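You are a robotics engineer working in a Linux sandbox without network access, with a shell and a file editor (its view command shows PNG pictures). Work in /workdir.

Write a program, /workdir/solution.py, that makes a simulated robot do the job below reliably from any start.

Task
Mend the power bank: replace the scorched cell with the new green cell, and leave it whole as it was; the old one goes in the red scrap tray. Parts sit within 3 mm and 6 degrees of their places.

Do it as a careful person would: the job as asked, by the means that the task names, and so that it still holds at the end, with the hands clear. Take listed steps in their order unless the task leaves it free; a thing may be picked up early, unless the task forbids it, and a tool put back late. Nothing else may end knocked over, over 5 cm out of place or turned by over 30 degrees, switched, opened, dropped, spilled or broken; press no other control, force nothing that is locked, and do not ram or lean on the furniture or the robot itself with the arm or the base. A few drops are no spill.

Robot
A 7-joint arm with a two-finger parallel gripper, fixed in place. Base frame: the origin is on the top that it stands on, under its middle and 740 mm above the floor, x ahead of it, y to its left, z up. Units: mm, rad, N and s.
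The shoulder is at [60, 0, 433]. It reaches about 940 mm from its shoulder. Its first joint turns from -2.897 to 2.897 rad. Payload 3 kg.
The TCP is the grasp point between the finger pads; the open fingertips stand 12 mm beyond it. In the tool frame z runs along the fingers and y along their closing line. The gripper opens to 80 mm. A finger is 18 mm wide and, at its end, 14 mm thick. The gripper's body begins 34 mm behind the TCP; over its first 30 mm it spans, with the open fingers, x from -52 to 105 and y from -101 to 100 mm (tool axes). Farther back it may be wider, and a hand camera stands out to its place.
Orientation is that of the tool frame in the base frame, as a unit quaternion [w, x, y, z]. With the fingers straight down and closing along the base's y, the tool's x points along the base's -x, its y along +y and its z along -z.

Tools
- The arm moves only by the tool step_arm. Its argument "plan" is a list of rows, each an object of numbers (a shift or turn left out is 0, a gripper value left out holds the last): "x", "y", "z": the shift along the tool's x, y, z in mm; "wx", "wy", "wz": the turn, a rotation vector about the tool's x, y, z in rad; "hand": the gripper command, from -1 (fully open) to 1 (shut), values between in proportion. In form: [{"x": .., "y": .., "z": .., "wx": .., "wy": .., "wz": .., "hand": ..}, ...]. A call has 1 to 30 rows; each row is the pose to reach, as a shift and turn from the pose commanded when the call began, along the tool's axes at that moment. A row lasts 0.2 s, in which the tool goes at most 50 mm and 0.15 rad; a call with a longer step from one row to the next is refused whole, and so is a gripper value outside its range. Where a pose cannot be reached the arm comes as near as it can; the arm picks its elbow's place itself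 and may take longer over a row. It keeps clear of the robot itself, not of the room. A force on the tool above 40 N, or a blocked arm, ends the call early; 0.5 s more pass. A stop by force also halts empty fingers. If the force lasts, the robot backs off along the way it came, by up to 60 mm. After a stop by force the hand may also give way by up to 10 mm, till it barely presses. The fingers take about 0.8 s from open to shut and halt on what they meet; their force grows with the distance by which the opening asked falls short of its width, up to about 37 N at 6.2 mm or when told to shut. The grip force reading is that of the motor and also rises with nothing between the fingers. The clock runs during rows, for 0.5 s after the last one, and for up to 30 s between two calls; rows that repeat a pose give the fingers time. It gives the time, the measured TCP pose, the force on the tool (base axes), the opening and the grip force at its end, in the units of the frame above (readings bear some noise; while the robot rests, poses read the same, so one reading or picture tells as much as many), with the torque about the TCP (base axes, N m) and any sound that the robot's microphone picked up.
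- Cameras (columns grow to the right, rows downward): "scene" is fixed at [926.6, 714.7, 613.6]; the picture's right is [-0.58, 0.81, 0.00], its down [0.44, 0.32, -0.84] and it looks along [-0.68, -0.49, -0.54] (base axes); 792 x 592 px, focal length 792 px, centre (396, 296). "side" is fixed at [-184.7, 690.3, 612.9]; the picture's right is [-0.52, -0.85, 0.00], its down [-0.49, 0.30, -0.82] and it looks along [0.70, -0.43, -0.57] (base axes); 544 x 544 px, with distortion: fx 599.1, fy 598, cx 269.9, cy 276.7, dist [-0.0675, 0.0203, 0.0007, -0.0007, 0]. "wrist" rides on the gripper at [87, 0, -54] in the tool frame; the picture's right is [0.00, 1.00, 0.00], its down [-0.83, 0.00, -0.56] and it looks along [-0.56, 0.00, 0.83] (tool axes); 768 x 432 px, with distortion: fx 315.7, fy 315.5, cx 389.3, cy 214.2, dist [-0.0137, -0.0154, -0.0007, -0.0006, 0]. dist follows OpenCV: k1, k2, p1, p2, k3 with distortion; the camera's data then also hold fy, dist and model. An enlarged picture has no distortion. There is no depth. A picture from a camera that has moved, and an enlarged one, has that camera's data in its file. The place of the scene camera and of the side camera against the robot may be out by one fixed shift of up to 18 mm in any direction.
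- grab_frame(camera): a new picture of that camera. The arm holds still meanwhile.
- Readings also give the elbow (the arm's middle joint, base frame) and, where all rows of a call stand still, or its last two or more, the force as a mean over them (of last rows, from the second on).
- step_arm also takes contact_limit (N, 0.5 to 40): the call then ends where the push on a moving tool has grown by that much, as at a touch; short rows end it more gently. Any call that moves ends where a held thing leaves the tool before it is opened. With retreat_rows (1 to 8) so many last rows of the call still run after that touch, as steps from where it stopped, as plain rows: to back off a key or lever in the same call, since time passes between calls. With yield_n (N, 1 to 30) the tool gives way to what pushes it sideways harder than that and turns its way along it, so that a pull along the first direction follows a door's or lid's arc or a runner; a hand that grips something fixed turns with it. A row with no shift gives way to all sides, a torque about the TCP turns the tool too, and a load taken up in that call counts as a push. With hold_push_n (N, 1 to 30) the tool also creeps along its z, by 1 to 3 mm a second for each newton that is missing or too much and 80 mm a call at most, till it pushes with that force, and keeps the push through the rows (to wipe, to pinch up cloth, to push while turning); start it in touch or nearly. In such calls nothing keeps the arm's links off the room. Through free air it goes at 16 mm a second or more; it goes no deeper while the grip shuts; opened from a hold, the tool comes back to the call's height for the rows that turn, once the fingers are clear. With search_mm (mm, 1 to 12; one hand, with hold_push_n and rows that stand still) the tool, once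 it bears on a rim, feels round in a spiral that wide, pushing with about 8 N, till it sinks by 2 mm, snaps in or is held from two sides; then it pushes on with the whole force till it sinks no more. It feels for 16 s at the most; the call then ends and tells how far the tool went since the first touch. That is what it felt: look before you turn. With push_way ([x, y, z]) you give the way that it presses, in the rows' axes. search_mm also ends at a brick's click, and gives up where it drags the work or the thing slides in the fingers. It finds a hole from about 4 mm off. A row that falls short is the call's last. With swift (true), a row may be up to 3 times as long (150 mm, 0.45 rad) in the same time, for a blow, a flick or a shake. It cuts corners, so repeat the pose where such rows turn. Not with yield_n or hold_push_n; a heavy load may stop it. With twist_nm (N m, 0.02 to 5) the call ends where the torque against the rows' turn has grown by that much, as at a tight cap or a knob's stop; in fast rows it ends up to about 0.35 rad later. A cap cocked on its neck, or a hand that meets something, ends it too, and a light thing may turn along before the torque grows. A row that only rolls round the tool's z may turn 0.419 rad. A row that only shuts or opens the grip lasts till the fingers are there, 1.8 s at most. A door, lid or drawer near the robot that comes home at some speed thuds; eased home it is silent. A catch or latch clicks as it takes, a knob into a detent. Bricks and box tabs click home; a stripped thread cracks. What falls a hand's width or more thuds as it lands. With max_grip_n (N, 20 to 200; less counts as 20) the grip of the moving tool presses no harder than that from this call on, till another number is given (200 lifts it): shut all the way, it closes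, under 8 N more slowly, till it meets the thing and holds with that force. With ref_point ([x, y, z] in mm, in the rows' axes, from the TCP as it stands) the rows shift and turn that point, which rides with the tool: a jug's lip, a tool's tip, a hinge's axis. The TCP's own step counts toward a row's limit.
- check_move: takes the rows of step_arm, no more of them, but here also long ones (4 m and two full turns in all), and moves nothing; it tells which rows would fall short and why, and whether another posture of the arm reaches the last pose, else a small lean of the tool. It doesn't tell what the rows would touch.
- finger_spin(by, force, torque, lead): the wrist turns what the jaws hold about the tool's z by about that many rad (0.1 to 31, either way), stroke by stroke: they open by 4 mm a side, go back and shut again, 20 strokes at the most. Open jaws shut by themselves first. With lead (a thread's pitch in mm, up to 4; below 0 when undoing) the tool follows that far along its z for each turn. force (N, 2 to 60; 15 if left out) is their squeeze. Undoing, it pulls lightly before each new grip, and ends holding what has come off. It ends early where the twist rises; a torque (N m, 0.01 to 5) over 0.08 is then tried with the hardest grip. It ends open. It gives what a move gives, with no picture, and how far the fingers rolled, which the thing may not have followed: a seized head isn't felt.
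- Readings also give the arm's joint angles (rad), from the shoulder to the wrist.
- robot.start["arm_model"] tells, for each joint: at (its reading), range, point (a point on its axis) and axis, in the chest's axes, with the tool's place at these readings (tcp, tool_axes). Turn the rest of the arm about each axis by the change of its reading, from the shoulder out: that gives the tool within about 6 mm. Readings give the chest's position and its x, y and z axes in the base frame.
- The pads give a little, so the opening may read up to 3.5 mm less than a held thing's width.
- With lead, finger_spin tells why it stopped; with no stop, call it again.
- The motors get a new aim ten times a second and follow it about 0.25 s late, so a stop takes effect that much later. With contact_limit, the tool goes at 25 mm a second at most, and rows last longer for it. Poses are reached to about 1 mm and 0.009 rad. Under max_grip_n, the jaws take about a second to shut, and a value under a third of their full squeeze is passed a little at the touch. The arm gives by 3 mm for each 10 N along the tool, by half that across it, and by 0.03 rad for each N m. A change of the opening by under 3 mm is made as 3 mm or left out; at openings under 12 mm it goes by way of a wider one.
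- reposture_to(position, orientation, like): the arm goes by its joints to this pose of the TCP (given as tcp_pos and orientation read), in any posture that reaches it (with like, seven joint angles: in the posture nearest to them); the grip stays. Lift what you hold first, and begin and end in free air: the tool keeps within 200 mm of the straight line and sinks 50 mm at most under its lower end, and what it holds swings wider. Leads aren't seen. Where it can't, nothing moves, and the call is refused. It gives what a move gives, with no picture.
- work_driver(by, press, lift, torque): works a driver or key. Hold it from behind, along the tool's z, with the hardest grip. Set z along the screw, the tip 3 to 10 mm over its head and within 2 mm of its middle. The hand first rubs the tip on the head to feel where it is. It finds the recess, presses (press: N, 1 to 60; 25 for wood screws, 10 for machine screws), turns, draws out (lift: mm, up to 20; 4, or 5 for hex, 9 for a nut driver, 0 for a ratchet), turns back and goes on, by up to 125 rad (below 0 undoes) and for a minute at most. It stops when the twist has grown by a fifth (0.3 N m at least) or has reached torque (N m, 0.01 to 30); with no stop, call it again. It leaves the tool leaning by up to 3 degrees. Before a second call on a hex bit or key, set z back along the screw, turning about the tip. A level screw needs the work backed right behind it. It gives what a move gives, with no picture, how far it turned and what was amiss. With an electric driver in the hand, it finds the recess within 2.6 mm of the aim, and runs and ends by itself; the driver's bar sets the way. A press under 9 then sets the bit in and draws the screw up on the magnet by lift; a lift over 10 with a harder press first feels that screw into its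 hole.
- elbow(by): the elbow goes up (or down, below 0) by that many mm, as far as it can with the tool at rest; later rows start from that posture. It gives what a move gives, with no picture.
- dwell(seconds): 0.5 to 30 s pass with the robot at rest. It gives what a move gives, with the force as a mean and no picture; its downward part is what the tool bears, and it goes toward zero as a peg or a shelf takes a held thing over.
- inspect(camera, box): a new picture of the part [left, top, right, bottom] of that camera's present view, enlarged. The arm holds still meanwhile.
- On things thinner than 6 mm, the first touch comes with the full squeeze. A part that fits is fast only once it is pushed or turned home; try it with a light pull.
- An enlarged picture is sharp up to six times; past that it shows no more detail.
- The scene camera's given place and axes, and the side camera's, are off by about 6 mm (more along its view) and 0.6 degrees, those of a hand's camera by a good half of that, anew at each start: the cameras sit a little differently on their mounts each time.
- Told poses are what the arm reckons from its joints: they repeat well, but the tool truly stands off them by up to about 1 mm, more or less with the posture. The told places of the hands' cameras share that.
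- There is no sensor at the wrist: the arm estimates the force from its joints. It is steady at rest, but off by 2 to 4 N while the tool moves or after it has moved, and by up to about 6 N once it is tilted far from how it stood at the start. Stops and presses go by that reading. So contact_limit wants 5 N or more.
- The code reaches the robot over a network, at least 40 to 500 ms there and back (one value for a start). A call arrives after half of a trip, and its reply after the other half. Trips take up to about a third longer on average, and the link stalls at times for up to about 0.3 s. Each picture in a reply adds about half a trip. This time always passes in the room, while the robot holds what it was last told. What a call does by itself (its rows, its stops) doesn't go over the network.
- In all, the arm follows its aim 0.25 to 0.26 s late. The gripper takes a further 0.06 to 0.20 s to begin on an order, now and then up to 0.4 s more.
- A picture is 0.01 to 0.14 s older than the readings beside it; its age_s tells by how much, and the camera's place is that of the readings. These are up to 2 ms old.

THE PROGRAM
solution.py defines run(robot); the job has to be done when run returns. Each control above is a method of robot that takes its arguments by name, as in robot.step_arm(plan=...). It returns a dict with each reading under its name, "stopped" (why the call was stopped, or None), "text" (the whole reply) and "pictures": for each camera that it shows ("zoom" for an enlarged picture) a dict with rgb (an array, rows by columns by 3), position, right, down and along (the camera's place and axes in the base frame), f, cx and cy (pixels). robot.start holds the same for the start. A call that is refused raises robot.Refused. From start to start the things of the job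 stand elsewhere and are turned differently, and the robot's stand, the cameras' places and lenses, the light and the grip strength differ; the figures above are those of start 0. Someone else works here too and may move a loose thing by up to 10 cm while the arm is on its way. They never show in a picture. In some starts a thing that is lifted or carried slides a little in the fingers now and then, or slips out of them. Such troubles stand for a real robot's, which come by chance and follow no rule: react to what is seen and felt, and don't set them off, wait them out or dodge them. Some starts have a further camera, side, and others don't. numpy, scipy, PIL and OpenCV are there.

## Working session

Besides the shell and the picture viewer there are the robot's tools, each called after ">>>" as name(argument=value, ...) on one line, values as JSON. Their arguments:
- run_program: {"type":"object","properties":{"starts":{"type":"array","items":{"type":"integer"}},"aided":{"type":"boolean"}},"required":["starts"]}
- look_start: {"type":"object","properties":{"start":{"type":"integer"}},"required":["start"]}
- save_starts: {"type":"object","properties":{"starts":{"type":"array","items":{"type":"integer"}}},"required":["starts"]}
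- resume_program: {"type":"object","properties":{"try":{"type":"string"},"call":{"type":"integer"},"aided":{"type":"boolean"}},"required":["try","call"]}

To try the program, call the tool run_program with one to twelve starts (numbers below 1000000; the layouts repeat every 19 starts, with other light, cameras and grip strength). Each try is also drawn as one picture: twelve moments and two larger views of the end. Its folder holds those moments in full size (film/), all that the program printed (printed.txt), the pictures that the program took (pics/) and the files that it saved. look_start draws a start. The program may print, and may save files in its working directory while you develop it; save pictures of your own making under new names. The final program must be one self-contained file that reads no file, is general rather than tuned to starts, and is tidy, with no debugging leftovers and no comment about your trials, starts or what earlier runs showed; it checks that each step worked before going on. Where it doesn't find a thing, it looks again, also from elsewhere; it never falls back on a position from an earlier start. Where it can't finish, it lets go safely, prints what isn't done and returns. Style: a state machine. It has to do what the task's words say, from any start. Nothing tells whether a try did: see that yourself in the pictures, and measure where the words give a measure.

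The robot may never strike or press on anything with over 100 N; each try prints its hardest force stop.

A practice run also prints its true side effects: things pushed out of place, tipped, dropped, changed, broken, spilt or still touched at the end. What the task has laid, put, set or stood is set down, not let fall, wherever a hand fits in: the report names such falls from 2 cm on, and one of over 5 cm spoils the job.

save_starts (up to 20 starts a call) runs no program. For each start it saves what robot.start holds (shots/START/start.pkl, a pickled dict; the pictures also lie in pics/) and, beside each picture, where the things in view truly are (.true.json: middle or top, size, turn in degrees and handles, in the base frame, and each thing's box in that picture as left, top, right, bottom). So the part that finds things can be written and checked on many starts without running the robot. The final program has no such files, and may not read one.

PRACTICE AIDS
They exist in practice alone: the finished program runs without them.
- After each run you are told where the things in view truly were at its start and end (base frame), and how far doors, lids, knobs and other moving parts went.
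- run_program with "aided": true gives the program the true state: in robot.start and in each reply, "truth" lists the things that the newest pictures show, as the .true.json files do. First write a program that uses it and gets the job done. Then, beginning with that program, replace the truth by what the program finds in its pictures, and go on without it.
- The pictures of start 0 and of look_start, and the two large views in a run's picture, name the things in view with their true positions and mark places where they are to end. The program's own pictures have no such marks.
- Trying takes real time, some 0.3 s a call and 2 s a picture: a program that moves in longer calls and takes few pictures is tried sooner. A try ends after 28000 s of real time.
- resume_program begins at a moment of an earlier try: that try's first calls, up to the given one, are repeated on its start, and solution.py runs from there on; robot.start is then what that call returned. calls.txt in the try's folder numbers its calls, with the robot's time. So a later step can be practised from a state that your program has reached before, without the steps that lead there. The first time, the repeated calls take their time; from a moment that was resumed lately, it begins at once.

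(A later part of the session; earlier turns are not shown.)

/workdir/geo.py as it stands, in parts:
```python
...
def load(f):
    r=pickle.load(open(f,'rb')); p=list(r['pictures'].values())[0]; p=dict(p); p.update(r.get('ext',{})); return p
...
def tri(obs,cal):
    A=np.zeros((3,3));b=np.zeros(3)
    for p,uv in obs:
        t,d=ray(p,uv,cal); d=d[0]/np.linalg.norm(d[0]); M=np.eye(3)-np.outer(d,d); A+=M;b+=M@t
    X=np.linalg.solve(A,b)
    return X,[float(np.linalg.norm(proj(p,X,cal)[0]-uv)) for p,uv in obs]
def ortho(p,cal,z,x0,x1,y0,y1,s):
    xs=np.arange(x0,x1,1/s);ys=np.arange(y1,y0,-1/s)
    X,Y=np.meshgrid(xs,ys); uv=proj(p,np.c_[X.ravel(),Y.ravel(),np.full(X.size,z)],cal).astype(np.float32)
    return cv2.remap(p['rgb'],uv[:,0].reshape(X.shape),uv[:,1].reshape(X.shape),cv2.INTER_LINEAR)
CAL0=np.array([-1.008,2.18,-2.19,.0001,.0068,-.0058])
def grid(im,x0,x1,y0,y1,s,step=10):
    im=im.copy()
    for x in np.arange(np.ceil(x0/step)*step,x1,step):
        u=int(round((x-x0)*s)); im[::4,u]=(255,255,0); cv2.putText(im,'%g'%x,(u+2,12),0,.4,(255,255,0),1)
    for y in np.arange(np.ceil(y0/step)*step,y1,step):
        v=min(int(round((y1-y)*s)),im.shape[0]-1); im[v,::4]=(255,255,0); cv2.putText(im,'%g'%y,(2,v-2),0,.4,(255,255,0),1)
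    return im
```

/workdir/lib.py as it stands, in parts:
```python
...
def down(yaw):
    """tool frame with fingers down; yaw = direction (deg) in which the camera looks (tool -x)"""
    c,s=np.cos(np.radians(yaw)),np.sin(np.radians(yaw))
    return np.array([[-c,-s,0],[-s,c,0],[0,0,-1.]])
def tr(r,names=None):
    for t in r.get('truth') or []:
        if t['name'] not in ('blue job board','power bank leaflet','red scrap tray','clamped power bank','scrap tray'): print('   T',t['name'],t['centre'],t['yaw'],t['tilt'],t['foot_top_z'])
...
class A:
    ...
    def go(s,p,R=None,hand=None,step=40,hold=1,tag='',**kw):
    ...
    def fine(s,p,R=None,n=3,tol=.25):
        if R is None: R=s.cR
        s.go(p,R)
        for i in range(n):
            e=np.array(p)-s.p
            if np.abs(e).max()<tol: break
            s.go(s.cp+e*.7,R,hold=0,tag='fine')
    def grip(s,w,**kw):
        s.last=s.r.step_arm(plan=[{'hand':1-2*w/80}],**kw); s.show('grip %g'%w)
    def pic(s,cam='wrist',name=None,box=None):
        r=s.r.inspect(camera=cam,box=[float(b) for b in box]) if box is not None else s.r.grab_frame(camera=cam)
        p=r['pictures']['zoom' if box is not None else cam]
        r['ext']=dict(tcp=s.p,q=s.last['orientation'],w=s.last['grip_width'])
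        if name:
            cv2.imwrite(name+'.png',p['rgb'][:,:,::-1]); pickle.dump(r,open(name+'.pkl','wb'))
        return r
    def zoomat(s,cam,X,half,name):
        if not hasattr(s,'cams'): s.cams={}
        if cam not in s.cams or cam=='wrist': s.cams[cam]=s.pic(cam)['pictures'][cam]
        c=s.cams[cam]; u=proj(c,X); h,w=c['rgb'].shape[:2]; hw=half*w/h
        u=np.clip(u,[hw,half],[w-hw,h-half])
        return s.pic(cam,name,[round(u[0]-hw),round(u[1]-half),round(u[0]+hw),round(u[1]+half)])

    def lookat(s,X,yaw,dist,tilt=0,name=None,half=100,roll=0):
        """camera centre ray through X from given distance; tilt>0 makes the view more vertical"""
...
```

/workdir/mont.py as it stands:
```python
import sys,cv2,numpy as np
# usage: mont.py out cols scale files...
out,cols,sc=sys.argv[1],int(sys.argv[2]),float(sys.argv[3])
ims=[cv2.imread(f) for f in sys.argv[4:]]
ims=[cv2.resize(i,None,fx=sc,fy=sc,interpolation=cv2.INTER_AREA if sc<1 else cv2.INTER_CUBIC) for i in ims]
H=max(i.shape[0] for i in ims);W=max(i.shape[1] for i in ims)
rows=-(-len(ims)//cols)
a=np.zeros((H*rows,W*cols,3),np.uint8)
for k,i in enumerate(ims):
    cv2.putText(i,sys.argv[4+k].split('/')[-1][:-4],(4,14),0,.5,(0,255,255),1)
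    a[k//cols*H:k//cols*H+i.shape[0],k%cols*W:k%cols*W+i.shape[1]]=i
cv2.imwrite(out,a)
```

```bash
cd /workdir/runs/006_start0 && head -26 printed.txt | cut -c1-220; tail -1 calls.txt; python3 /workdir/mont.py /workdir/tmp/a.png 3 .65 s1.png s2.png s3.png s4.png s5.png s6.png; python3 /workdir/mont.py /workdir/tmp/b.png 2 1 G0z.png G2z.png G3z.png G4z.png G8z.png G9z.png
```

```text
go [506.0, 280.6, 100.0]  32.9 p [506.8, 279.9, 99.5] q [-0.005, 0.001, 1.0, 0.0] F [-0.7, 0.8, -0.1] T [-0.24, -0.14, -0.03] w 79.4 g 0.0 
grip 60 34.1 p [506.6, 279.9, 99.4] q [-0.005, 0.0, 1.0, 0.0] F [-0.7, 0.5, -0.2] T [-0.2, -0.14, -0.03] w 59.5 g 0.0 
go [506.0, 280.6, 65.0]  35.6 p [506.1, 280.2, 64.3] q [-0.005, 0.001, 1.0, 0.0] F [0.6, -0.1, 1.6] T [-0.15, 0.09, 0.0] w 59.5 g 0.1 
go [505.9, 280.9, 65.5] fine 36.6 p [505.9, 280.3, 65.3] q [-0.005, 0.001, 1.0, 0.001] F [1.4, 0.0, 0.3] T [-0.16, 0.09, -0.04] w 59.5 g 0.0 
go [506.0, 281.1, 65.3] fine 37.5 p [505.9, 280.2, 65.2] q [-0.005, 0.001, 1.0, 0.0] F [1.6, -0.1, 0.3] T [-0.16, 0.11, -0.04] w 59.5 g 0.1 
go [506.1, 281.4, 65.1] fine 38.4 p [507.1, 280.7, 64.1] q [-0.005, 0.001, 1.0, 0.0] F [-0.3, -1.3, 0.4] T [-0.01, -0.15, 0.02] w 59.5 g 0.1 
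grip 0 40.4 p [506.9, 279.8, 64.3] q [-0.004, 0.001, 1.0, 0.0] F [2.8, -3.6, -0.2] T [-0.01, 0.13, -0.06] w 47.0 g 36.7 
go [506.0, 280.6, 66.0]  41.9 p [506.4, 280.1, 65.6] q [-0.003, 0.002, 1.0, 0.0] F [1.9, -0.7, -0.3] T [-0.16, 0.06, -0.01] w 47.0 g 37.0 ['heard: pop']
go [506.0, 280.6, 67.0]  43.0 p [506.6, 279.9, 66.3] q [-0.003, 0.001, 1.0, 0.001] F [1.2, 0.6, -1.2] T [-0.2, 0.01, -0.06] w 47.0 g 36.8 
go [506.0, 280.6, 68.0]  44.1 p [506.6, 280.0, 67.4] q [-0.003, 0.001, 1.0, 0.001] F [0.8, 0.4, 0.4] T [-0.08, 0.06, 0.0] w 47.0 g 36.7 
go [506.0, 280.6, 69.0]  45.2 p [506.4, 280.1, 68.4] q [-0.003, 0.001, 1.0, 0.001] F [0.9, 0.5, -0.8] T [-0.1, 0.08, -0.14] w 47.0 g 37.0 
go [506.0, 280.6, 71.0]  46.4 p [506.6, 280.1, 70.3] q [-0.003, 0.001, 1.0, 0.001] F [0.9, 0.8, -0.2] T [-0.13, 0.03, -0.14] w 47.0 g 36.5 
go [506.0, 280.6, 75.0]  47.5 p [506.4, 279.9, 74.5] q [-0.003, 0.001, 1.0, 0.001] F [0.6, -1.0, 0.6] T [0.04, 0.05, -0.11] w 47.0 g 36.4 
go [506.0, 280.6, 110.0]  48.6 p [506.3, 279.7, 109.6] q [-0.003, 0.001, 1.0, 0.001] F [1.7, 0.0, 0.7] T [-0.06, 0.14, -0.18] w 47.0 g 37.1 
   T green cell [491.0, 264.0, 45.0] 180.0 0 [36.0, 54.0]
   T green cell [235.0, 282.0, 15.0] 173.0 0 [6.0, 24.0]
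   T cell strap [506.0, 280.0, 98.0] 180.0 0 [90.0, 106.0]
   T power bank lid [620.0, 341.0, 20.0] 180.0 0 [6.0, 34.0]
   T scorched cell [491.0, 296.0, 45.0] 180.0 0 [36.0, 54.0]
go [640.5, 201.0, 110.0]  52.3 p [641.3, 200.4, 108.7] q [-0.003, 0.002, 1.0, 0.001] F [-1.4, -1.0, 0.2] T [-0.02, -0.22, -0.01] w 47.0 g 37.1 
go [640.5, 201.0, 38.0]  53.6 p [640.8, 200.4, 37.5] q [-0.003, 0.001, 1.0, 0.001] F [1.3, -0.7, -0.8] T [-0.08, 0.08, -0.02] w 47.0 g 37.2 
go [640.5, 201.0, 24.0]  55.1 p [640.8, 200.7, 27.5] q [-0.003, 0.001, 1.0, 0.001] F [0.2, -1.0, 0.9] T [-0.02, 0.05, 0.01] w 47.0 g 37.0 ['stopped in row 2: the force on the tool changed by as much as was asked; the com
grip 60 56.3 p [640.8, 200.7, 27.4] q [-0.003, 0.001, 1.0, 0.001] F [0.1, -1.1, -0.2] T [0.01, 0.02, 0.01] w 60.2 g 0.1 
go [640.5, 201.0, 110.0]  57.9 p [640.5, 200.1, 110.3] q [-0.003, 0.001, 1.0, 0.001] F [0.6, -0.4, -0.5] T [0.02, -0.06, -0.02] w 60.2 g 0.1 
   T green cell [491.0, 264.0, 45.0] 180.0 0 [36.0, 54.0]
   T green cell [235.0, 282.0, 15.0] 173.0 0 [6.0, 24.0]
100 111.1 s step_arm
```

View /workdir/tmp/a.png

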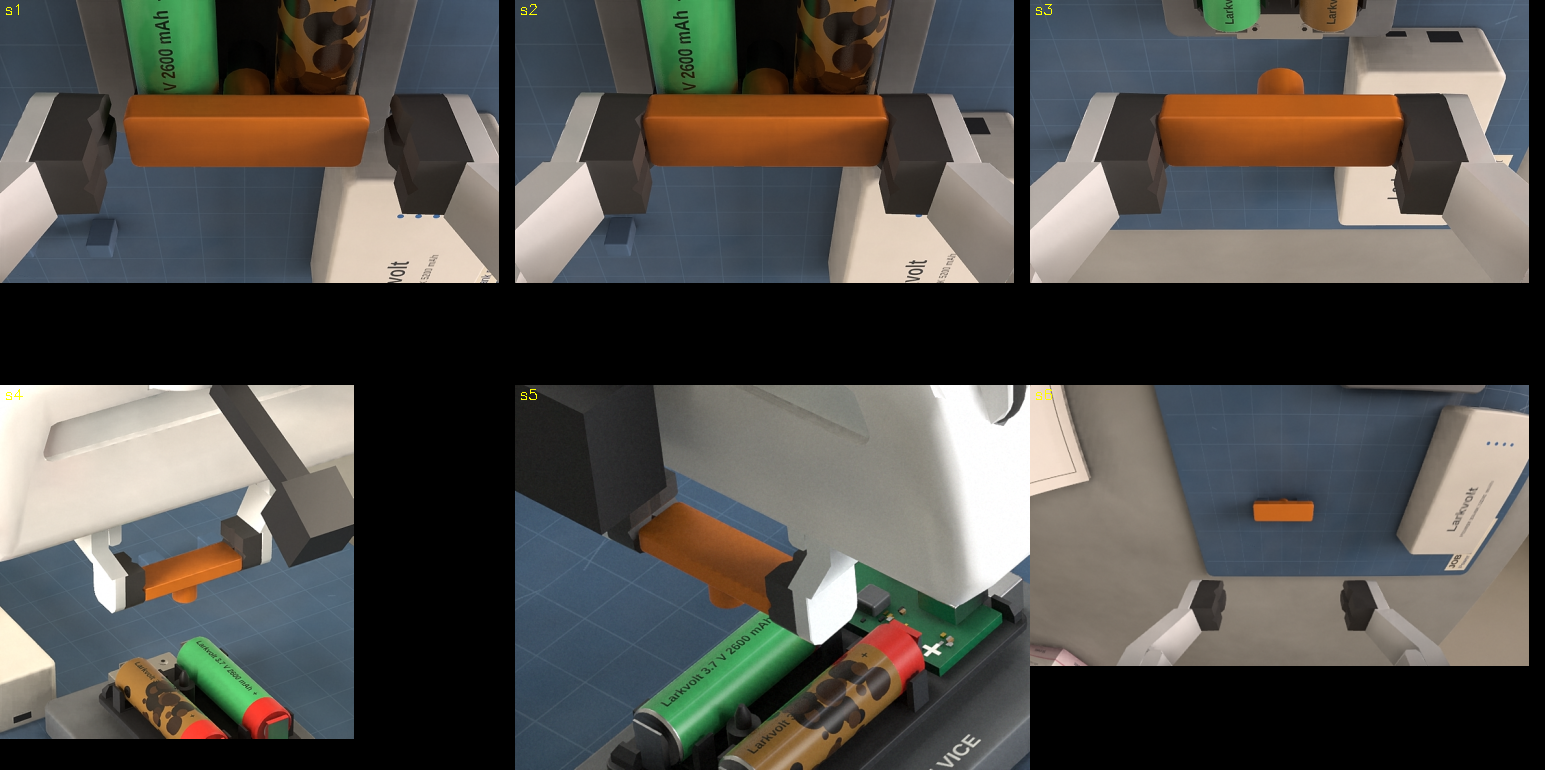

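View /workdir/tmp/b.png

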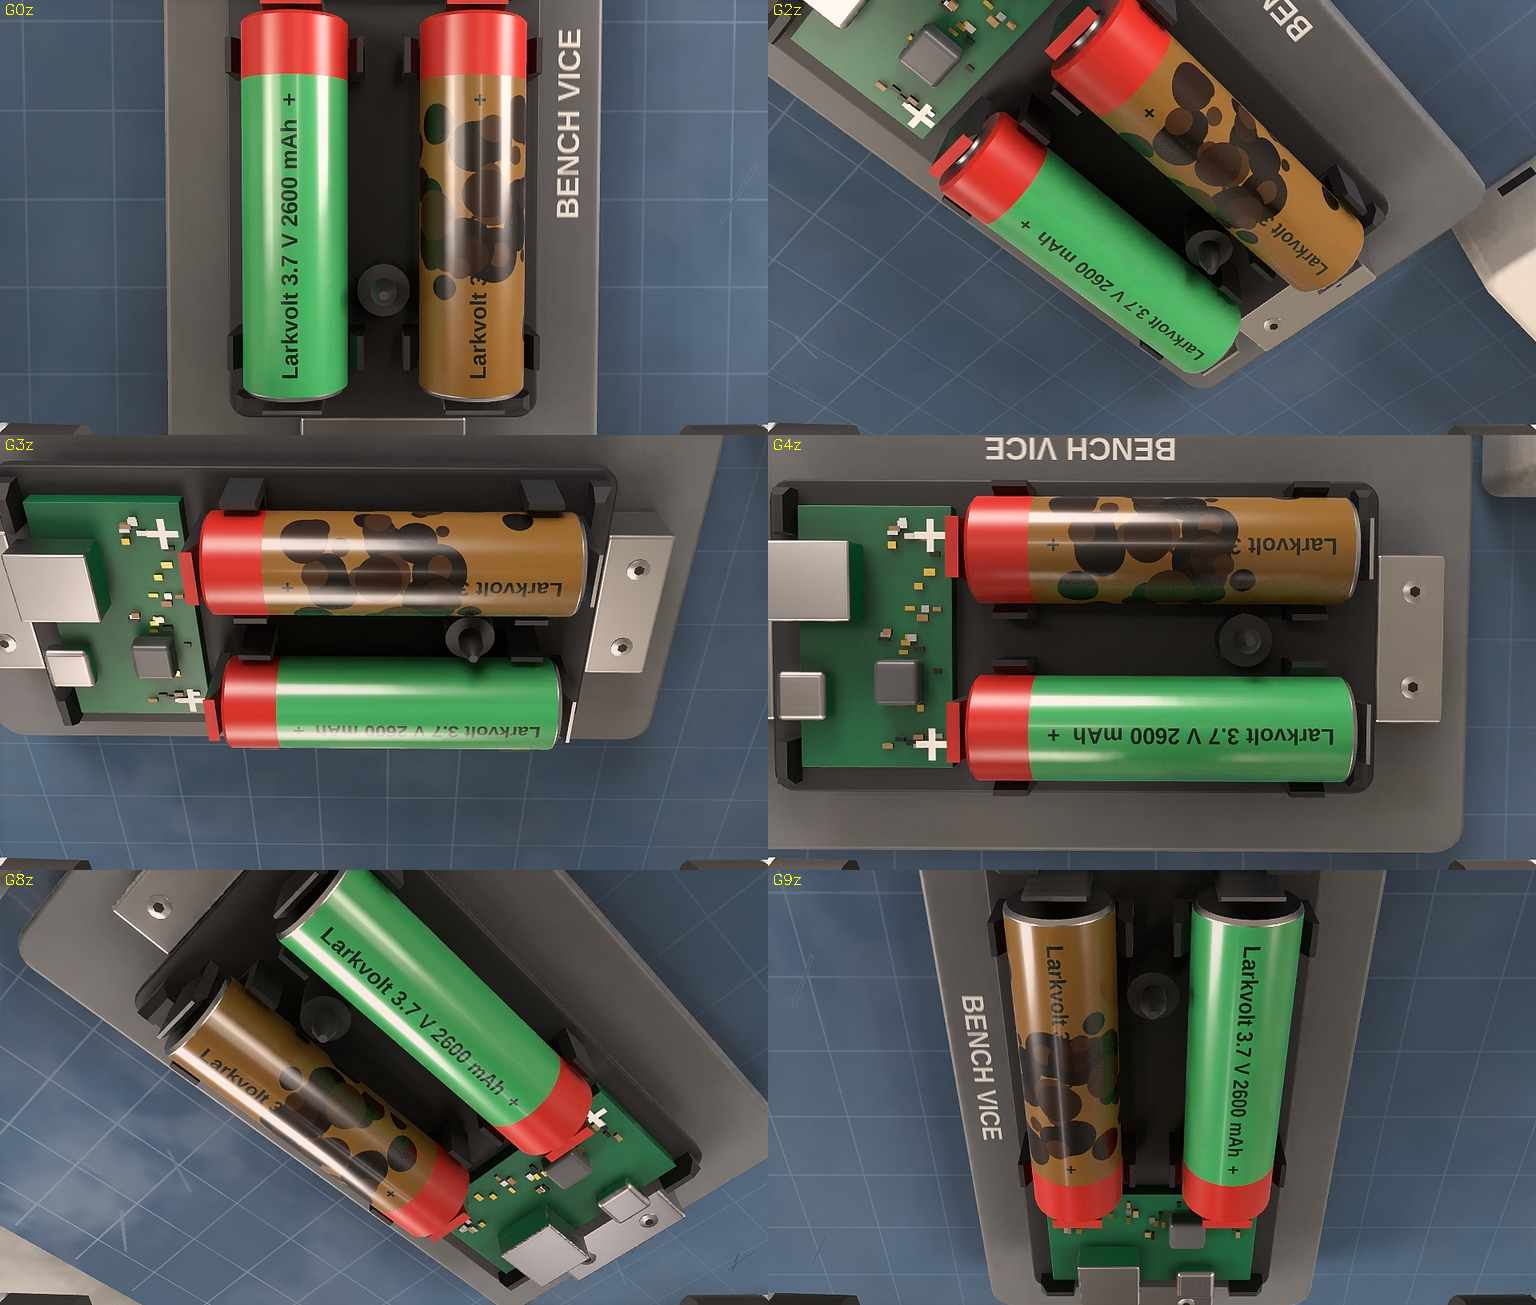

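```bash
cd /workdir && python3 - <<'E'
from geo import *
P=[load(f'runs/006_start0/G{k}z.pkl') for k in range(11)]
ims=[]
for k,z in ((4,44.5),(7,44.5)):
    o=ortho(P[k],CAL0,z,415,545,245,315,10)
    o=(255*(o/255.)**.6).astype(np.uint8)
    ims.append(grid(o,415,545,245,315,10))
cv2.imwrite('tmp/a.png',np.vstack(ims)[:,:,::-1])
# a few hand-picked points
print('pin tip',tri([(P[0],(383,296)),(P[2],(1213-768,275)),(P[3],(474,661-435)),(P[4],(1247-768,647-435))],CAL0))
print('plus1',tri([(P[3],(160,533-435)),(P[4],(930-768,535-435))],CAL0))
print('plus2',tri([(P[2],(921-768,116)),(P[3],(192,700-435)),(P[4],(932-768,744-435))],CAL0))
print('screw1',tri([(P[3],(639,570-435)),(P[4],(1414-768,591-435)),(P[8],(159,908-870))],CAL0))
print('screw2',tri([(P[3],(621,647-435)),(P[4],(1412-768,687-435)),(P[2],(1273-768,326))],CAL0))
print('redtab',tri([(P[3],(181,551-435)),(P[4],(945-768,516-435)),(P[2],(1084-768,7))],CAL0))
print('redtab',tri([(P[3],(186,604-435)),(P[4],(946-768,577-435)),(P[2],(1045-768,51))],CAL0))
E
```

```text
pin tip (array([506.58985855, 280.22396668,  51.93815144]), [2.5502444906437542, 2.4368663310622396, 1.6644772175847946, 5.578019967450316])
plus1 (array([449.6077315 , 299.08893808,  38.26421601]), [2.2798371370680823, 2.303053482502791])
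plus2 (array([450.0631719 , 260.98205405,  38.87442752]), [0.6482985707659114, 1.1384067099312867, 0.7065511488205236])
screw1 (array([539.61614162, 289.63072704,  33.86493899]), [0.8295534616534518, 1.258852457338957, 0.8167062258589246])
screw2 (array([539.70615139, 271.27303764,  33.38262784]), [1.5665048222851503, 0.8949252034163243, 0.7515265922543884])
redtab (array([455.77542883, 300.75902037,  49.48175585]), [1.5755349073951765, 1.5988540402511398, 3.3115165622786957])
redtab (array([455.8292815 , 290.94217266,  50.15541701]), [2.4053264229194182, 1.6836962109375868, 1.0379871830966934])
```

View /workdir/tmp/a.png

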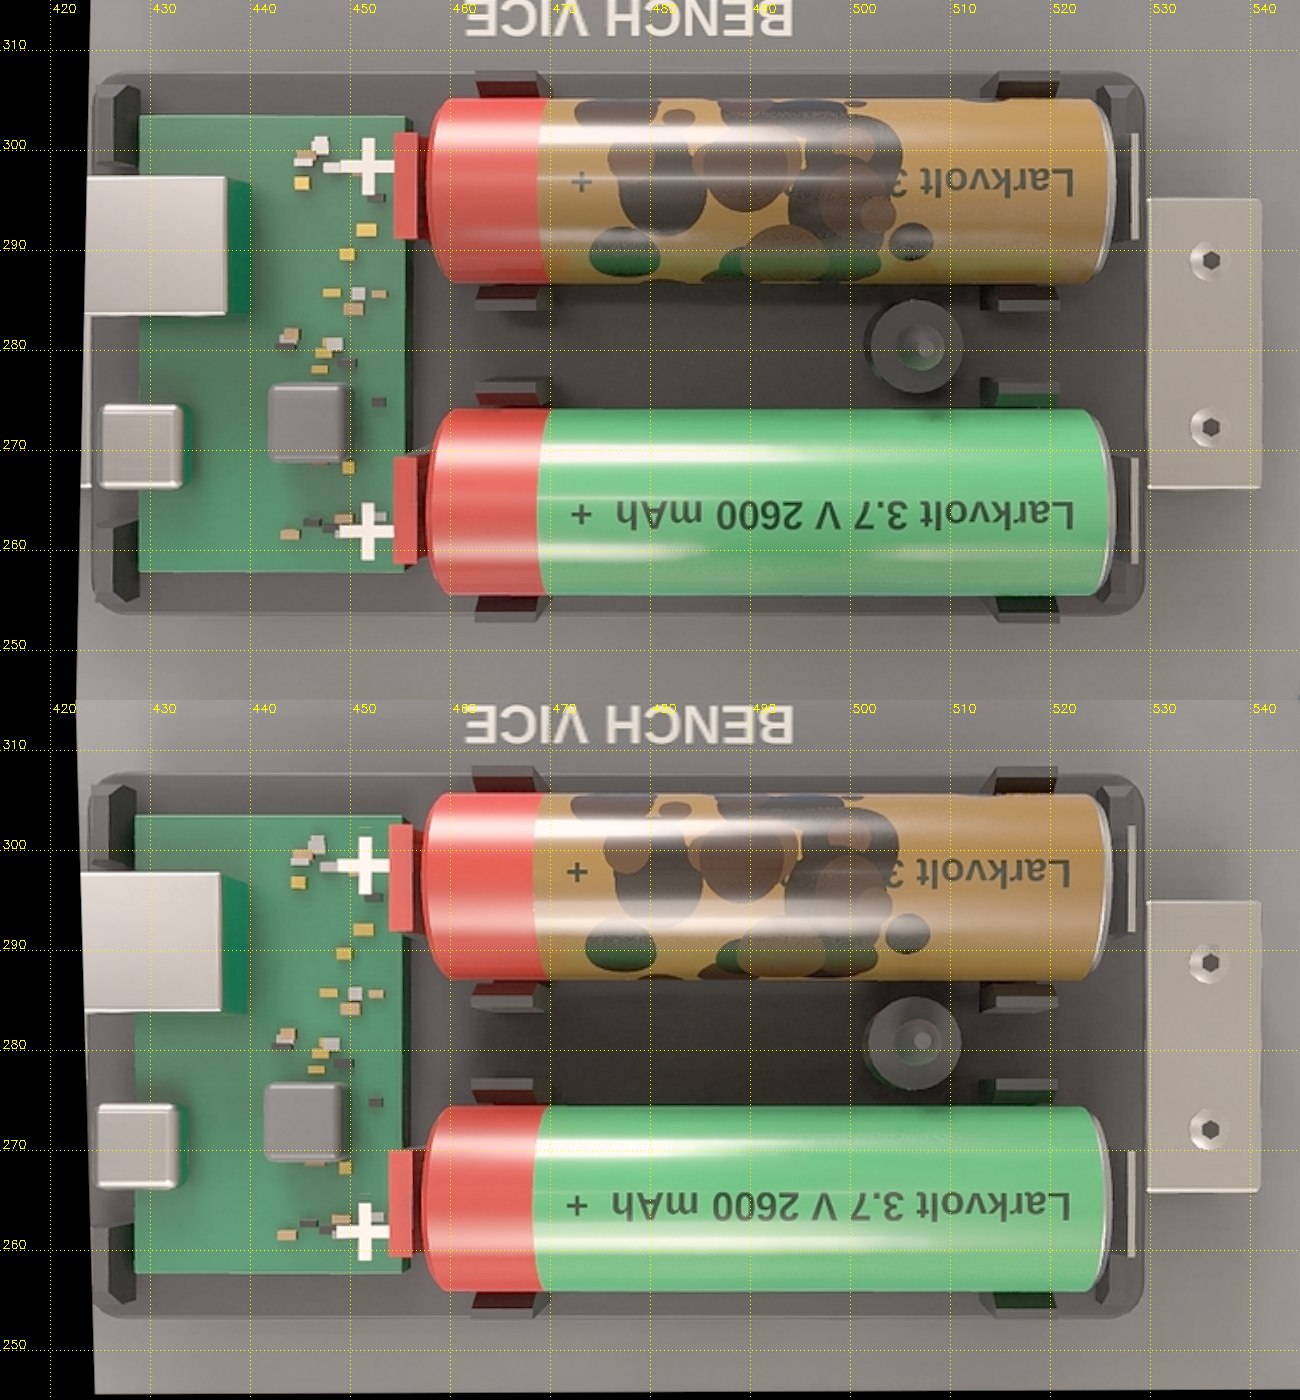

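```bash
cd /workdir && cat > ex6.py <<'E'
def run(robot):
    a=A(robot)
    th=np.radians(22)
    R=Rot.from_rotvec([-th,0,0]).as_matrix()@down(0)
    z=R[:,2]
    C=np.array([489,296.0,44.5])
    a.go(C-45*z,R)
    a.grip(22.5)
    a.fine(C-25*z,R)
    a.pic('wrist','c0',[269,250,509,385])
    a.go(C-14*z,R)
    a.go(C-5*z,R,contact_limit=5,step=1.5)
    print('d',(a.p-C)@z+12,'s',(a.p-C)@R[:,1])
    a.pic('wrist','c1',[269,250,509,385])
    a.zoomat('scene',a.p,50,'c2')
    a.grip(0)
    a.pic('wrist','c3',[269,250,509,385])
    p=a.p
    for dz in (1,2,3,4,6,10):
        a.go(p+[0,0,dz],R)
    a.go(p+[0,0,30],R)
    tr(a.pic('wrist','c4',[269,250,509,385]))
    a.zoomat('scene',a.p,50,'c5')
E
cat lib.py ex6.py > solution.py
```

```text
(no output)
```

>>> resume_program(try="006_start0", call=100, aided=true)

```text
start 0: the program ran to its end; ended at 133 s after 23 calls; force stops 0; side effects: pb cell old is still touched; picture: runs/007_start0/film.png
truly, at the start (base frame, mm): green cell middle [235.0, 282.0, 15.0], turned 173.0 degrees; power bank lid middle [475.0, 280.0, 49.0], turned -180.0 degrees; red scrap tray top [290.0, 365.0, 10.0], turned -180.0 degrees; scrap tray middle [290.0, 365.0, 19.0], turned -180.0 degrees; clamped power bank middle [475.0, 280.0, 29.0], turned -180.0 degrees
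truly, at the end (base frame, mm): green cell middle [491.0, 265.0, 45.0], turned 180.0 degrees; green cell middle [235.0, 282.0, 15.0], turned 173.0 degrees; cell strap middle [640.0, 201.0, 16.0], turned 180.0 degrees; power bank lid middle [620.0, 341.0, 20.0], turned 180.0 degrees; scorched cell middle [491.0, 296.0, 75.0], turned 180.0 degrees; red scrap tray top [290.0, 365.0, 10.0], turned -180.0 degrees; clamped power bank middle [475.0, 280.0, 29.0], turned 180.0 degrees; blue job board middle [475.0, 265.0, 9.0], turned -180.0 degrees; scrap tray middle [290.0, 365.0, 19.0], turned -180.0 degrees; power bank leaflet middle [397.0, -27.0, 133.0], turned 171.0 degrees
.002, 0.981, -0.192] F [0.9, -0.5, 0.6] T [0.09, 0.0, -0.1] w 22.7 g 0.2 
go [489.0, 305.4, 67.7]  115.4 p [488.8, 304.9, 67.6] q [-0.001, 0.002, 0.981, -0.192] F [0.9, -1.8, 0.1] T [0.24, 0.12, -0.03] w 22.7 g 0.0 
go [489.1, 305.7, 67.7] fine 116.3 p [488.8, 305.0, 67.7] q [-0.001, 0.002, 0.981, -0.192] F [0.9, -1.6, 0.5] T [0.24, 0.12, -0.02] w 22.7 g 0.1 
go [489.3, 305.9, 67.7] fine 117.3 p [488.8, 305.0, 67.7] q [-0.001, 0.002, 0.981, -0.192] F [0.9, -1.8, 0.1] T [0.25, 0.11, -0.03] w 22.7 g 0.0 
go [489.4, 306.2, 67.7] fine 118.2 p [489.7, 305.6, 67.7] q [-0.001, 0.002, 0.981, -0.192] F [1.0, -1.4, 0.3] T [0.08, 0.14, -0.1] w 22.7 g 0.1 
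go [489.0, 301.2, 57.5]  119.7 p [489.1, 300.7, 57.3] q [-0.001, 0.002, 0.981, -0.192] F [0.3, -1.6, 0.8] T [0.14, 0.03, -0.15] w 22.7 g 0.1 
go [489.0, 297.9, 49.1]  121.9 p [488.5, 299.1, 52.3] q [-0.001, 0.002, 0.981, -0.192] F [-1.1, -1.9, 1.4] T [0.02, -0.06, -0.01] w 22.4 g 0.0 ['stopped in row 7: the force on the tool changed by as much as was asked; the commanded pos']
d 3.6066854947897244 s -0.04766147948705041
grip 0 124.1 p [488.5, 298.9, 52.4] q [-0.001, 0.002, 0.981, -0.192] F [-0.4, -2.4, 0.8] T [-0.08, 0.01, 0.02] w 16.6 g 36.8 
go [488.5, 298.9, 53.4]  125.8 p [488.6, 299.0, 53.4] q [-0.001, 0.002, 0.981, -0.192] F [-0.2, -1.4, -0.4] T [0.0, -0.06, -0.08] w 16.6 g 36.9 
go [488.5, 298.9, 54.4]  126.9 p [488.3, 298.8, 54.2] q [-0.001, 0.002, 0.981, -0.192] F [1.5, -1.1, 0.3] T [0.0, 0.2, -0.2] w 16.6 g 37.0 
go [488.5, 298.9, 55.4]  128.0 p [488.7, 298.8, 54.8] q [-0.001, 0.002, 0.981, -0.192] F [0.6, -1.1, 0.5] T [0.04, 0.2, -0.13] w 16.6 g 37.7 
go [488.5, 298.9, 56.4]  129.2 p [488.3, 298.9, 55.8] q [-0.001, 0.002, 0.981, -0.192] F [0.7, -1.7, -0.4] T [0.14, 0.15, -0.16] w 16.6 g 37.5 
go [488.5, 298.9, 58.4]  130.3 p [488.4, 298.8, 58.0] q [-0.001, 0.002, 0.981, -0.192] F [0.2, -2.8, -1.0] T [0.3, 0.03, -0.08] w 16.6 g 37.3 
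go [488.5, 298.9, 62.4]  131.5 p [488.5, 298.6, 61.7] q [-0.001, 0.002, 0.981, -0.192] F [1.3, -1.5, -0.3] T [0.14, 0.07, -0.15] w 16.6 g 36.5 
go [488.5, 298.9, 82.4]  132.6 p [488.9, 299.0, 82.6] q [-0.001, 0.002, 0.981, -0.192] F [0.5, -0.8, -0.1] T [0.06, 0.11, -0.24] w 16.6 g 37.0 
   T green cell [491.0, 265.0, 45.0] 180.0 15 [34.0, 56.0]
   T green cell [235.0, 282.0, 15.0] 173.0 0 [6.0, 24.0]
   T cell strap [640.0, 201.0, 16.0] 180.0 0 [8.0, 24.0]
   T power bank lid [620.0, 341.0, 20.0] 180.0 0 [6.0, 34.0]
   T scorched cell [491.0, 296.0, 75.0] 180.0 2 [66.0, 84.0]
```

```bash
cd /workdir && python3 - <<'E'
from geo import *
S=[pickle.load(open(f'shots/{i}/start.pkl','rb')) for i in range(19)]
print({tuple(s['chest position']) for s in S},{tuple(map(tuple,s['chest axes'])) for s in S})
print([round(s['pictures']['scene']['f']) for s in S],['dist' in s['pictures']['scene'] for s in S])
print({(s['pictures']['wrist']['f'],s['pictures']['wrist']['cx'],s['pictures']['wrist']['cy']) for s in S})
print([s['joint angles'] for s in S[:5]])
ims=[]
for i in (0,4,7,14,8,12):
    p=S[i]['pictures']['scene']
    o=ortho(p,np.zeros(6),100,-200,300,-250,250,1)
    ims.append(grid(o,-200,300,-250,250,1,50))
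cv2.imwrite('tmp/a.png',np.vstack([np.hstack(ims[:3]),np.hstack(ims[3:])])[:,:,::-1])
E
python3 mont.py tmp/b.png 3 .65 runs/007_start0/c[0-5].png
```

```text
{(-0.0, 0.1, 432.8), (0.1, 0.2, 433.0), (0.0, 0.2, 433.0), (0.0, -0.1, 433.2), (0.1, -0.1, 432.9), (0.2, -0.1, 433.0), (-0.0, 0.0, 432.9), (-0.1, -0.0, 433.0), (-0.0, -0.0, 433.0), (-0.1, 0.1, 433.0), (0.1, -0.2, 433.0), (0.0, -0.1, 433.1), (-0.1, -0.0, 433.1), (0.0, 0.1, 433.1), (-0.1, -0.1, 433.0)} {((1.0, 0.0004, 0.0), (-0.0004, 1.0, 0.0), (0.0, 0.0, 1.0)), ((1.0, 0.0, 0.0), (0.0, 1.0, 0.0), (0.0, 0.0, 1.0)), ((1.0, -0.0002, 0.0), (0.0002, 1.0, 0.0), (0.0, 0.0, 1.0))}
[792, 813, 813, 813, 737, 813, 813, 773, 763, 813, 813, 813, 813, 813, 813, 766, 813, 764, 802] [False, False, False, False, False, False, False, False, False, False, False, False, False, False, False, False, False, False, False]
{(315.7, 389.3, 214.2)}
[[1.185, 0.103, 0.03, 2.257, -0.003, 0.782, 1.216], [0.127, -0.124, -0.161, 2.63, -0.035, 0.635, -0.003], [0.358, -0.026, 0.016, 2.433, 0.0, 0.737, 0.374], [0.408, -0.194, -0.675, 2.613, -0.19, 0.691, -0.112], [0.26, -0.236, 0.031, 2.576, 0.012, 0.799, 0.283]]
```

View /workdir/tmp/a.png

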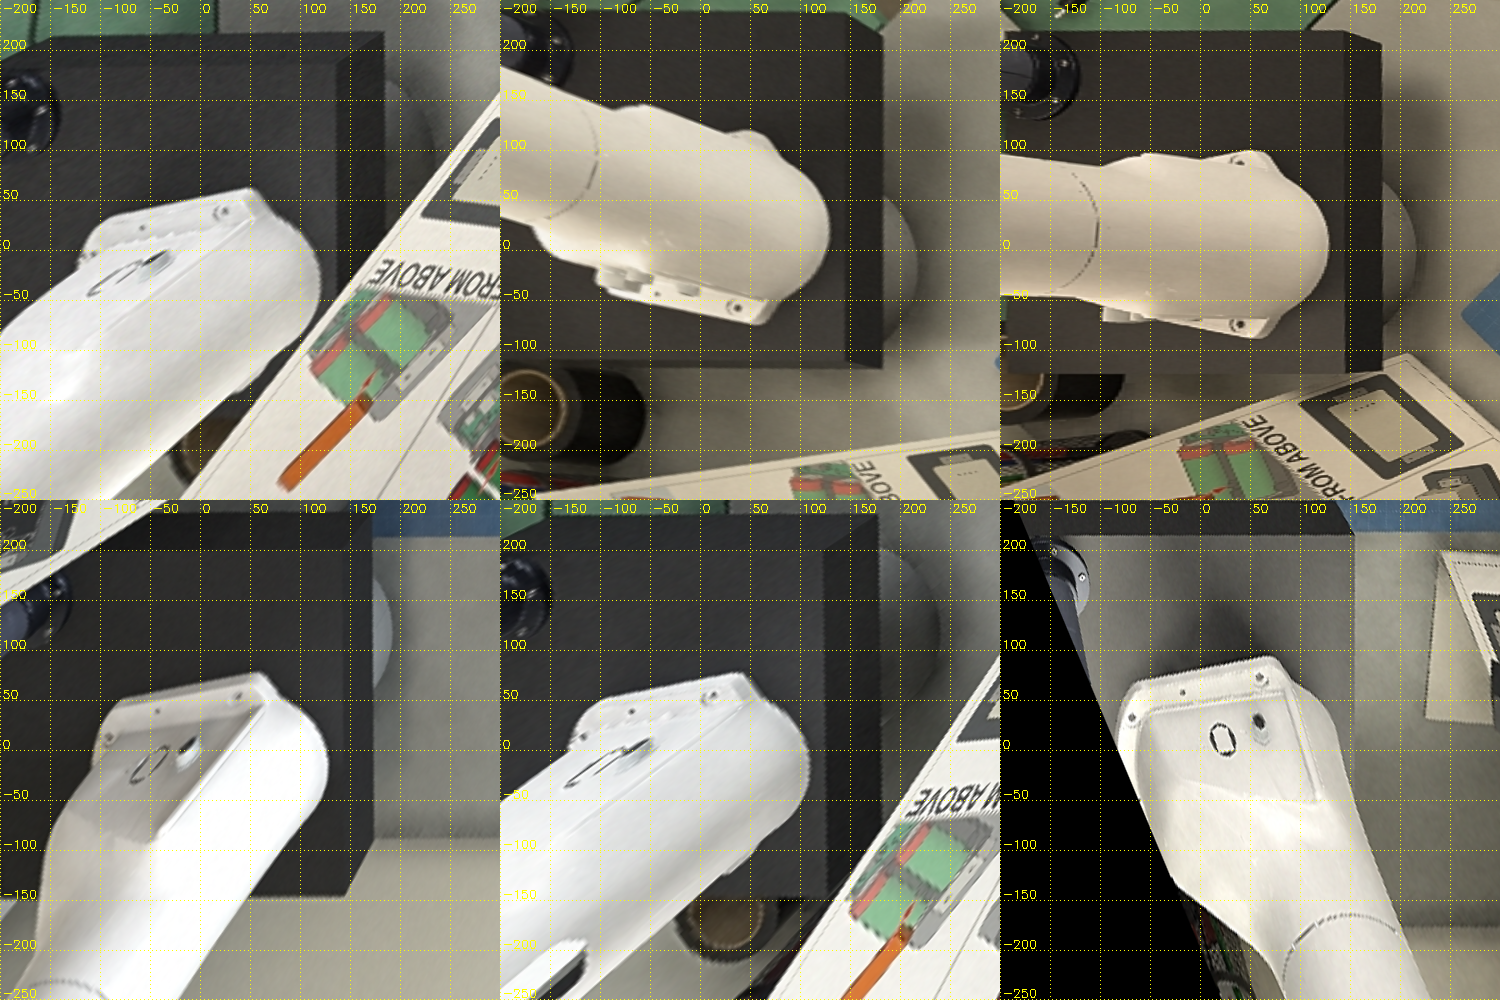

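View /workdir/tmp/b.png

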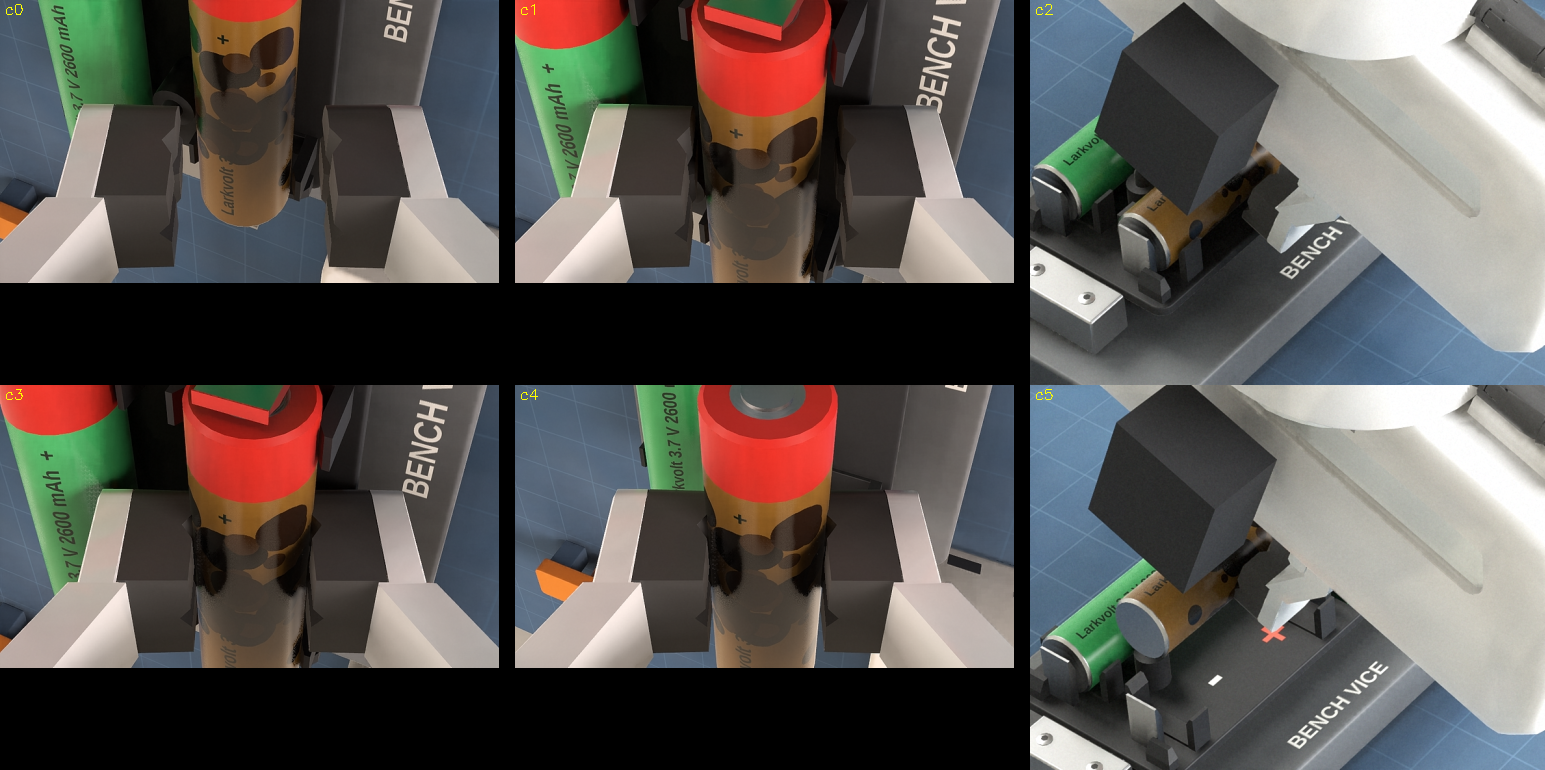

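```bash
cd /workdir && cat > ex7.py <<'E'
def run(robot):
    a=A(robot)
    a.go([480,300,100],down(0))
    a.go([290,365,100],down(0))
    a.go([290,365,35],down(0))
    a.go([290,365,22],down(0),contact_limit=5,step=3)
    a.grip(26)
    a.go([290,365,120],down(0))
    a.grip(80)
    tr(a.pic('wrist','t0'))
    a.lookat([320,240,12],0,160,0.5,'K0',half=108)
    a.lookat([320,240,12],-60,160,0,'K1',half=108)
    a.lookat([320,240,12],-120,160,0,'K2',half=108)
    a.lookat([490,290,40],-60,140,0,'K3',half=72)
    a.lookat([490,290,40],-90,140,-.15,'K4',half=72)
    a.lookat([490,290,40],0,140,.55,'K5',half=99)
    a.go([235,282,120],down(-7))
    a.grip(30)
    a.fine([235,282.5,45])
    a.fine([235,282.5,14.7+9])
    a.grip(0)
    a.go([235,282,110],down(-7))
    tr(a.pic('wrist','n0',[269,250,509,385]))
    th=np.radians(22)
    R=Rot.from_rotvec([-th,0,0]).as_matrix()@down(0)
    z=R[:,2]
    C=np.array([491.2,296.0,44.5])
    a.go(C-9*z+[0,0,55],R)
    a.fine(C-9*z+[0,0,18],R)
    tr(a.pic('wrist','n1',[229,200,549,380]))
    a.go(C-9*z+[0,0,-3],R,contact_limit=5,step=2)
    tr(a.pic('wrist','n2',[229,200,549,380]))
    a.go(a.p+[0,0,.7],R)
    a.grip(22)
    a.go(C-40*z,R)
    tr(a.pic('wrist','n3'))
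    a.go([491,296,85],down(0))
    a.grip(0)
    a.go([491,296,58],down(0),contact_limit=20,step=2)
    a.go([491,296,100],down(0))
    tr(a.pic('wrist','n4'))
E
cat lib.py ex7.py > solution.py
```

```text
(no output)
```

>>> resume_program(try="007_start0", call=121, aided=true)

```text
start 0: the program ran to its end; ended at 203 s after 59 calls; force stops 0; side effects: none; picture: runs/008_start0/film.png
truly, at the start (base frame, mm): green cell middle [235.0, 282.0, 15.0], turned 173.0 degrees; power bank lid middle [475.0, 280.0, 49.0], turned -180.0 degrees; red scrap tray top [290.0, 365.0, 10.0], turned -180.0 degrees; scrap tray middle [290.0, 365.0, 19.0], turned -180.0 degrees; clamped power bank middle [475.0, 280.0, 29.0], turned -180.0 degrees
truly, at the end (base frame, mm): green cell middle [491.0, 265.0, 45.0], turned 180.0 degrees; green cell middle [491.0, 295.0, 45.0], turned 180.0 degrees; cell strap middle [640.0, 201.0, 16.0], turned 180.0 degrees; power bank lid middle [620.0, 341.0, 20.0], turned 180.0 degrees; scorched cell middle [292.0, 362.0, 19.0], turned -180.0 degrees; red scrap tray top [290.0, 365.0, 10.0], turned 180.0 degrees; clamped power bank middle [475.0, 280.0, 29.0], turned 180.0 degrees; blue job board middle [475.0, 265.0, 9.0], turned -180.0 degrees; scrap tray middle [290.0, 365.0, 19.0], turned 180.0 degrees; power bank leaflet middle [397.0, -27.0, 133.0], turned 171.0 degrees
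4] T [0.1, -0.07, 0.01] w 17.0 g 36.3 
   T green cell [491.0, 265.0, 45.0] 180.0 15 [34.0, 56.0]
   T green cell [491.0, 297.0, 63.0] -180.0 21 [52.0, 75.0]
   T cell strap [640.0, 201.0, 16.0] 180.0 0 [8.0, 24.0]
   T power bank lid [620.0, 341.0, 20.0] 180.0 0 [6.0, 34.0]
   T scorched cell [292.0, 362.0, 19.0] -180.0 38 [6.0, 32.0]
go [491.2, 299.4, 49.8]  191.1 p [491.4, 299.1, 53.2] q [0.001, -0.002, 0.981, -0.193] F [1.1, -2.6, 1.0] T [0.05, 0.08, -0.03] w 17.0 g 37.5 ['stopped in row 11: the force on the tool changed by as much as was asked; the commanded po']
   T green cell [491.0, 265.0, 45.0] 180.0 15 [34.0, 56.0]
   T green cell [492.0, 296.0, 45.0] -180.0 21 [33.0, 57.0]
   T cell strap [640.0, 201.0, 16.0] 180.0 0 [8.0, 24.0]
   T power bank lid [620.0, 341.0, 20.0] 180.0 0 [6.0, 34.0]
   T scorched cell [292.0, 362.0, 19.0] -180.0 38 [6.0, 32.0]
go [491.4, 299.1, 53.9]  192.5 p [491.4, 299.3, 53.6] q [0.0, -0.002, 0.981, -0.193] F [0.1, -4.7, -0.7] T [0.04, -0.05, -0.12] w 17.0 g 37.3 
grip 22 193.8 p [491.5, 299.6, 53.6] q [0.0, -0.002, 0.981, -0.193] F [-0.2, -1.9, -0.3] T [0.04, -0.08, -0.03] w 21.8 g 0.0 
go [491.2, 311.0, 81.6]  195.0 p [491.1, 311.7, 81.2] q [0.0, -0.002, 0.981, -0.193] F [-0.5, -1.4, 1.2] T [0.17, -0.01, -0.01] w 21.8 g 0.1 
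   T green cell [491.0, 265.0, 45.0] 180.0 15 [34.0, 56.0]
   T green cell [492.0, 295.0, 45.0] 180.0 15 [34.0, 56.0]
   T cell strap [640.0, 201.0, 16.0] 180.0 0 [8.0, 24.0]
   T power bank lid [620.0, 341.0, 20.0] 180.0 0 [6.0, 34.0]
   T scorched cell [292.0, 362.0, 19.0] -180.0 38 [6.0, 32.0]
go [491, 296, 85]  196.9 p [491.0, 296.6, 84.8] q [0.001, -0.003, 1.0, -0.001] F [-0.3, -0.3, 0.3] T [0.08, 0.02, -0.08] w 21.8 g 0.0 
grip 0 198.0 p [490.9, 296.6, 84.8] q [0.0, -0.003, 1.0, -0.001] F [-0.1, -0.4, 0.1] T [0.09, 0.05, -0.06] w 0.0 g 28.0 
go [491, 296, 58]  201.8 p [491.1, 297.6, 66.1] q [0.0, -0.003, 1.0, -0.001] F [-0.3, 0.9, 1.9] T [-0.1, -0.09, -0.03] w 0.0 g 29.0 ['stopped in row 15: the force on the tool changed by as much as was asked; the commanded po']
go [491, 296, 100]  203.0 p [491.0, 295.5, 99.9] q [0.0, -0.003, 1.0, -0.001] F [-1.4, -1.9, 0.2] T [-0.02, -0.22, -0.09] w 0.0 g 28.9 
   T green cell [491.0, 265.0, 45.0] 180.0 15 [34.0, 56.0]
   T green cell [491.0, 295.0, 45.0] 180.0 15 [34.0, 56.0]
   T cell strap [640.0, 201.0, 16.0] 180.0 0 [8.0, 24.0]
   T power bank lid [620.0, 341.0, 20.0] 180.0 0 [6.0, 34.0]
   T scorched cell [292.0, 362.0, 19.0] -180.0 38 [6.0, 32.0]
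```

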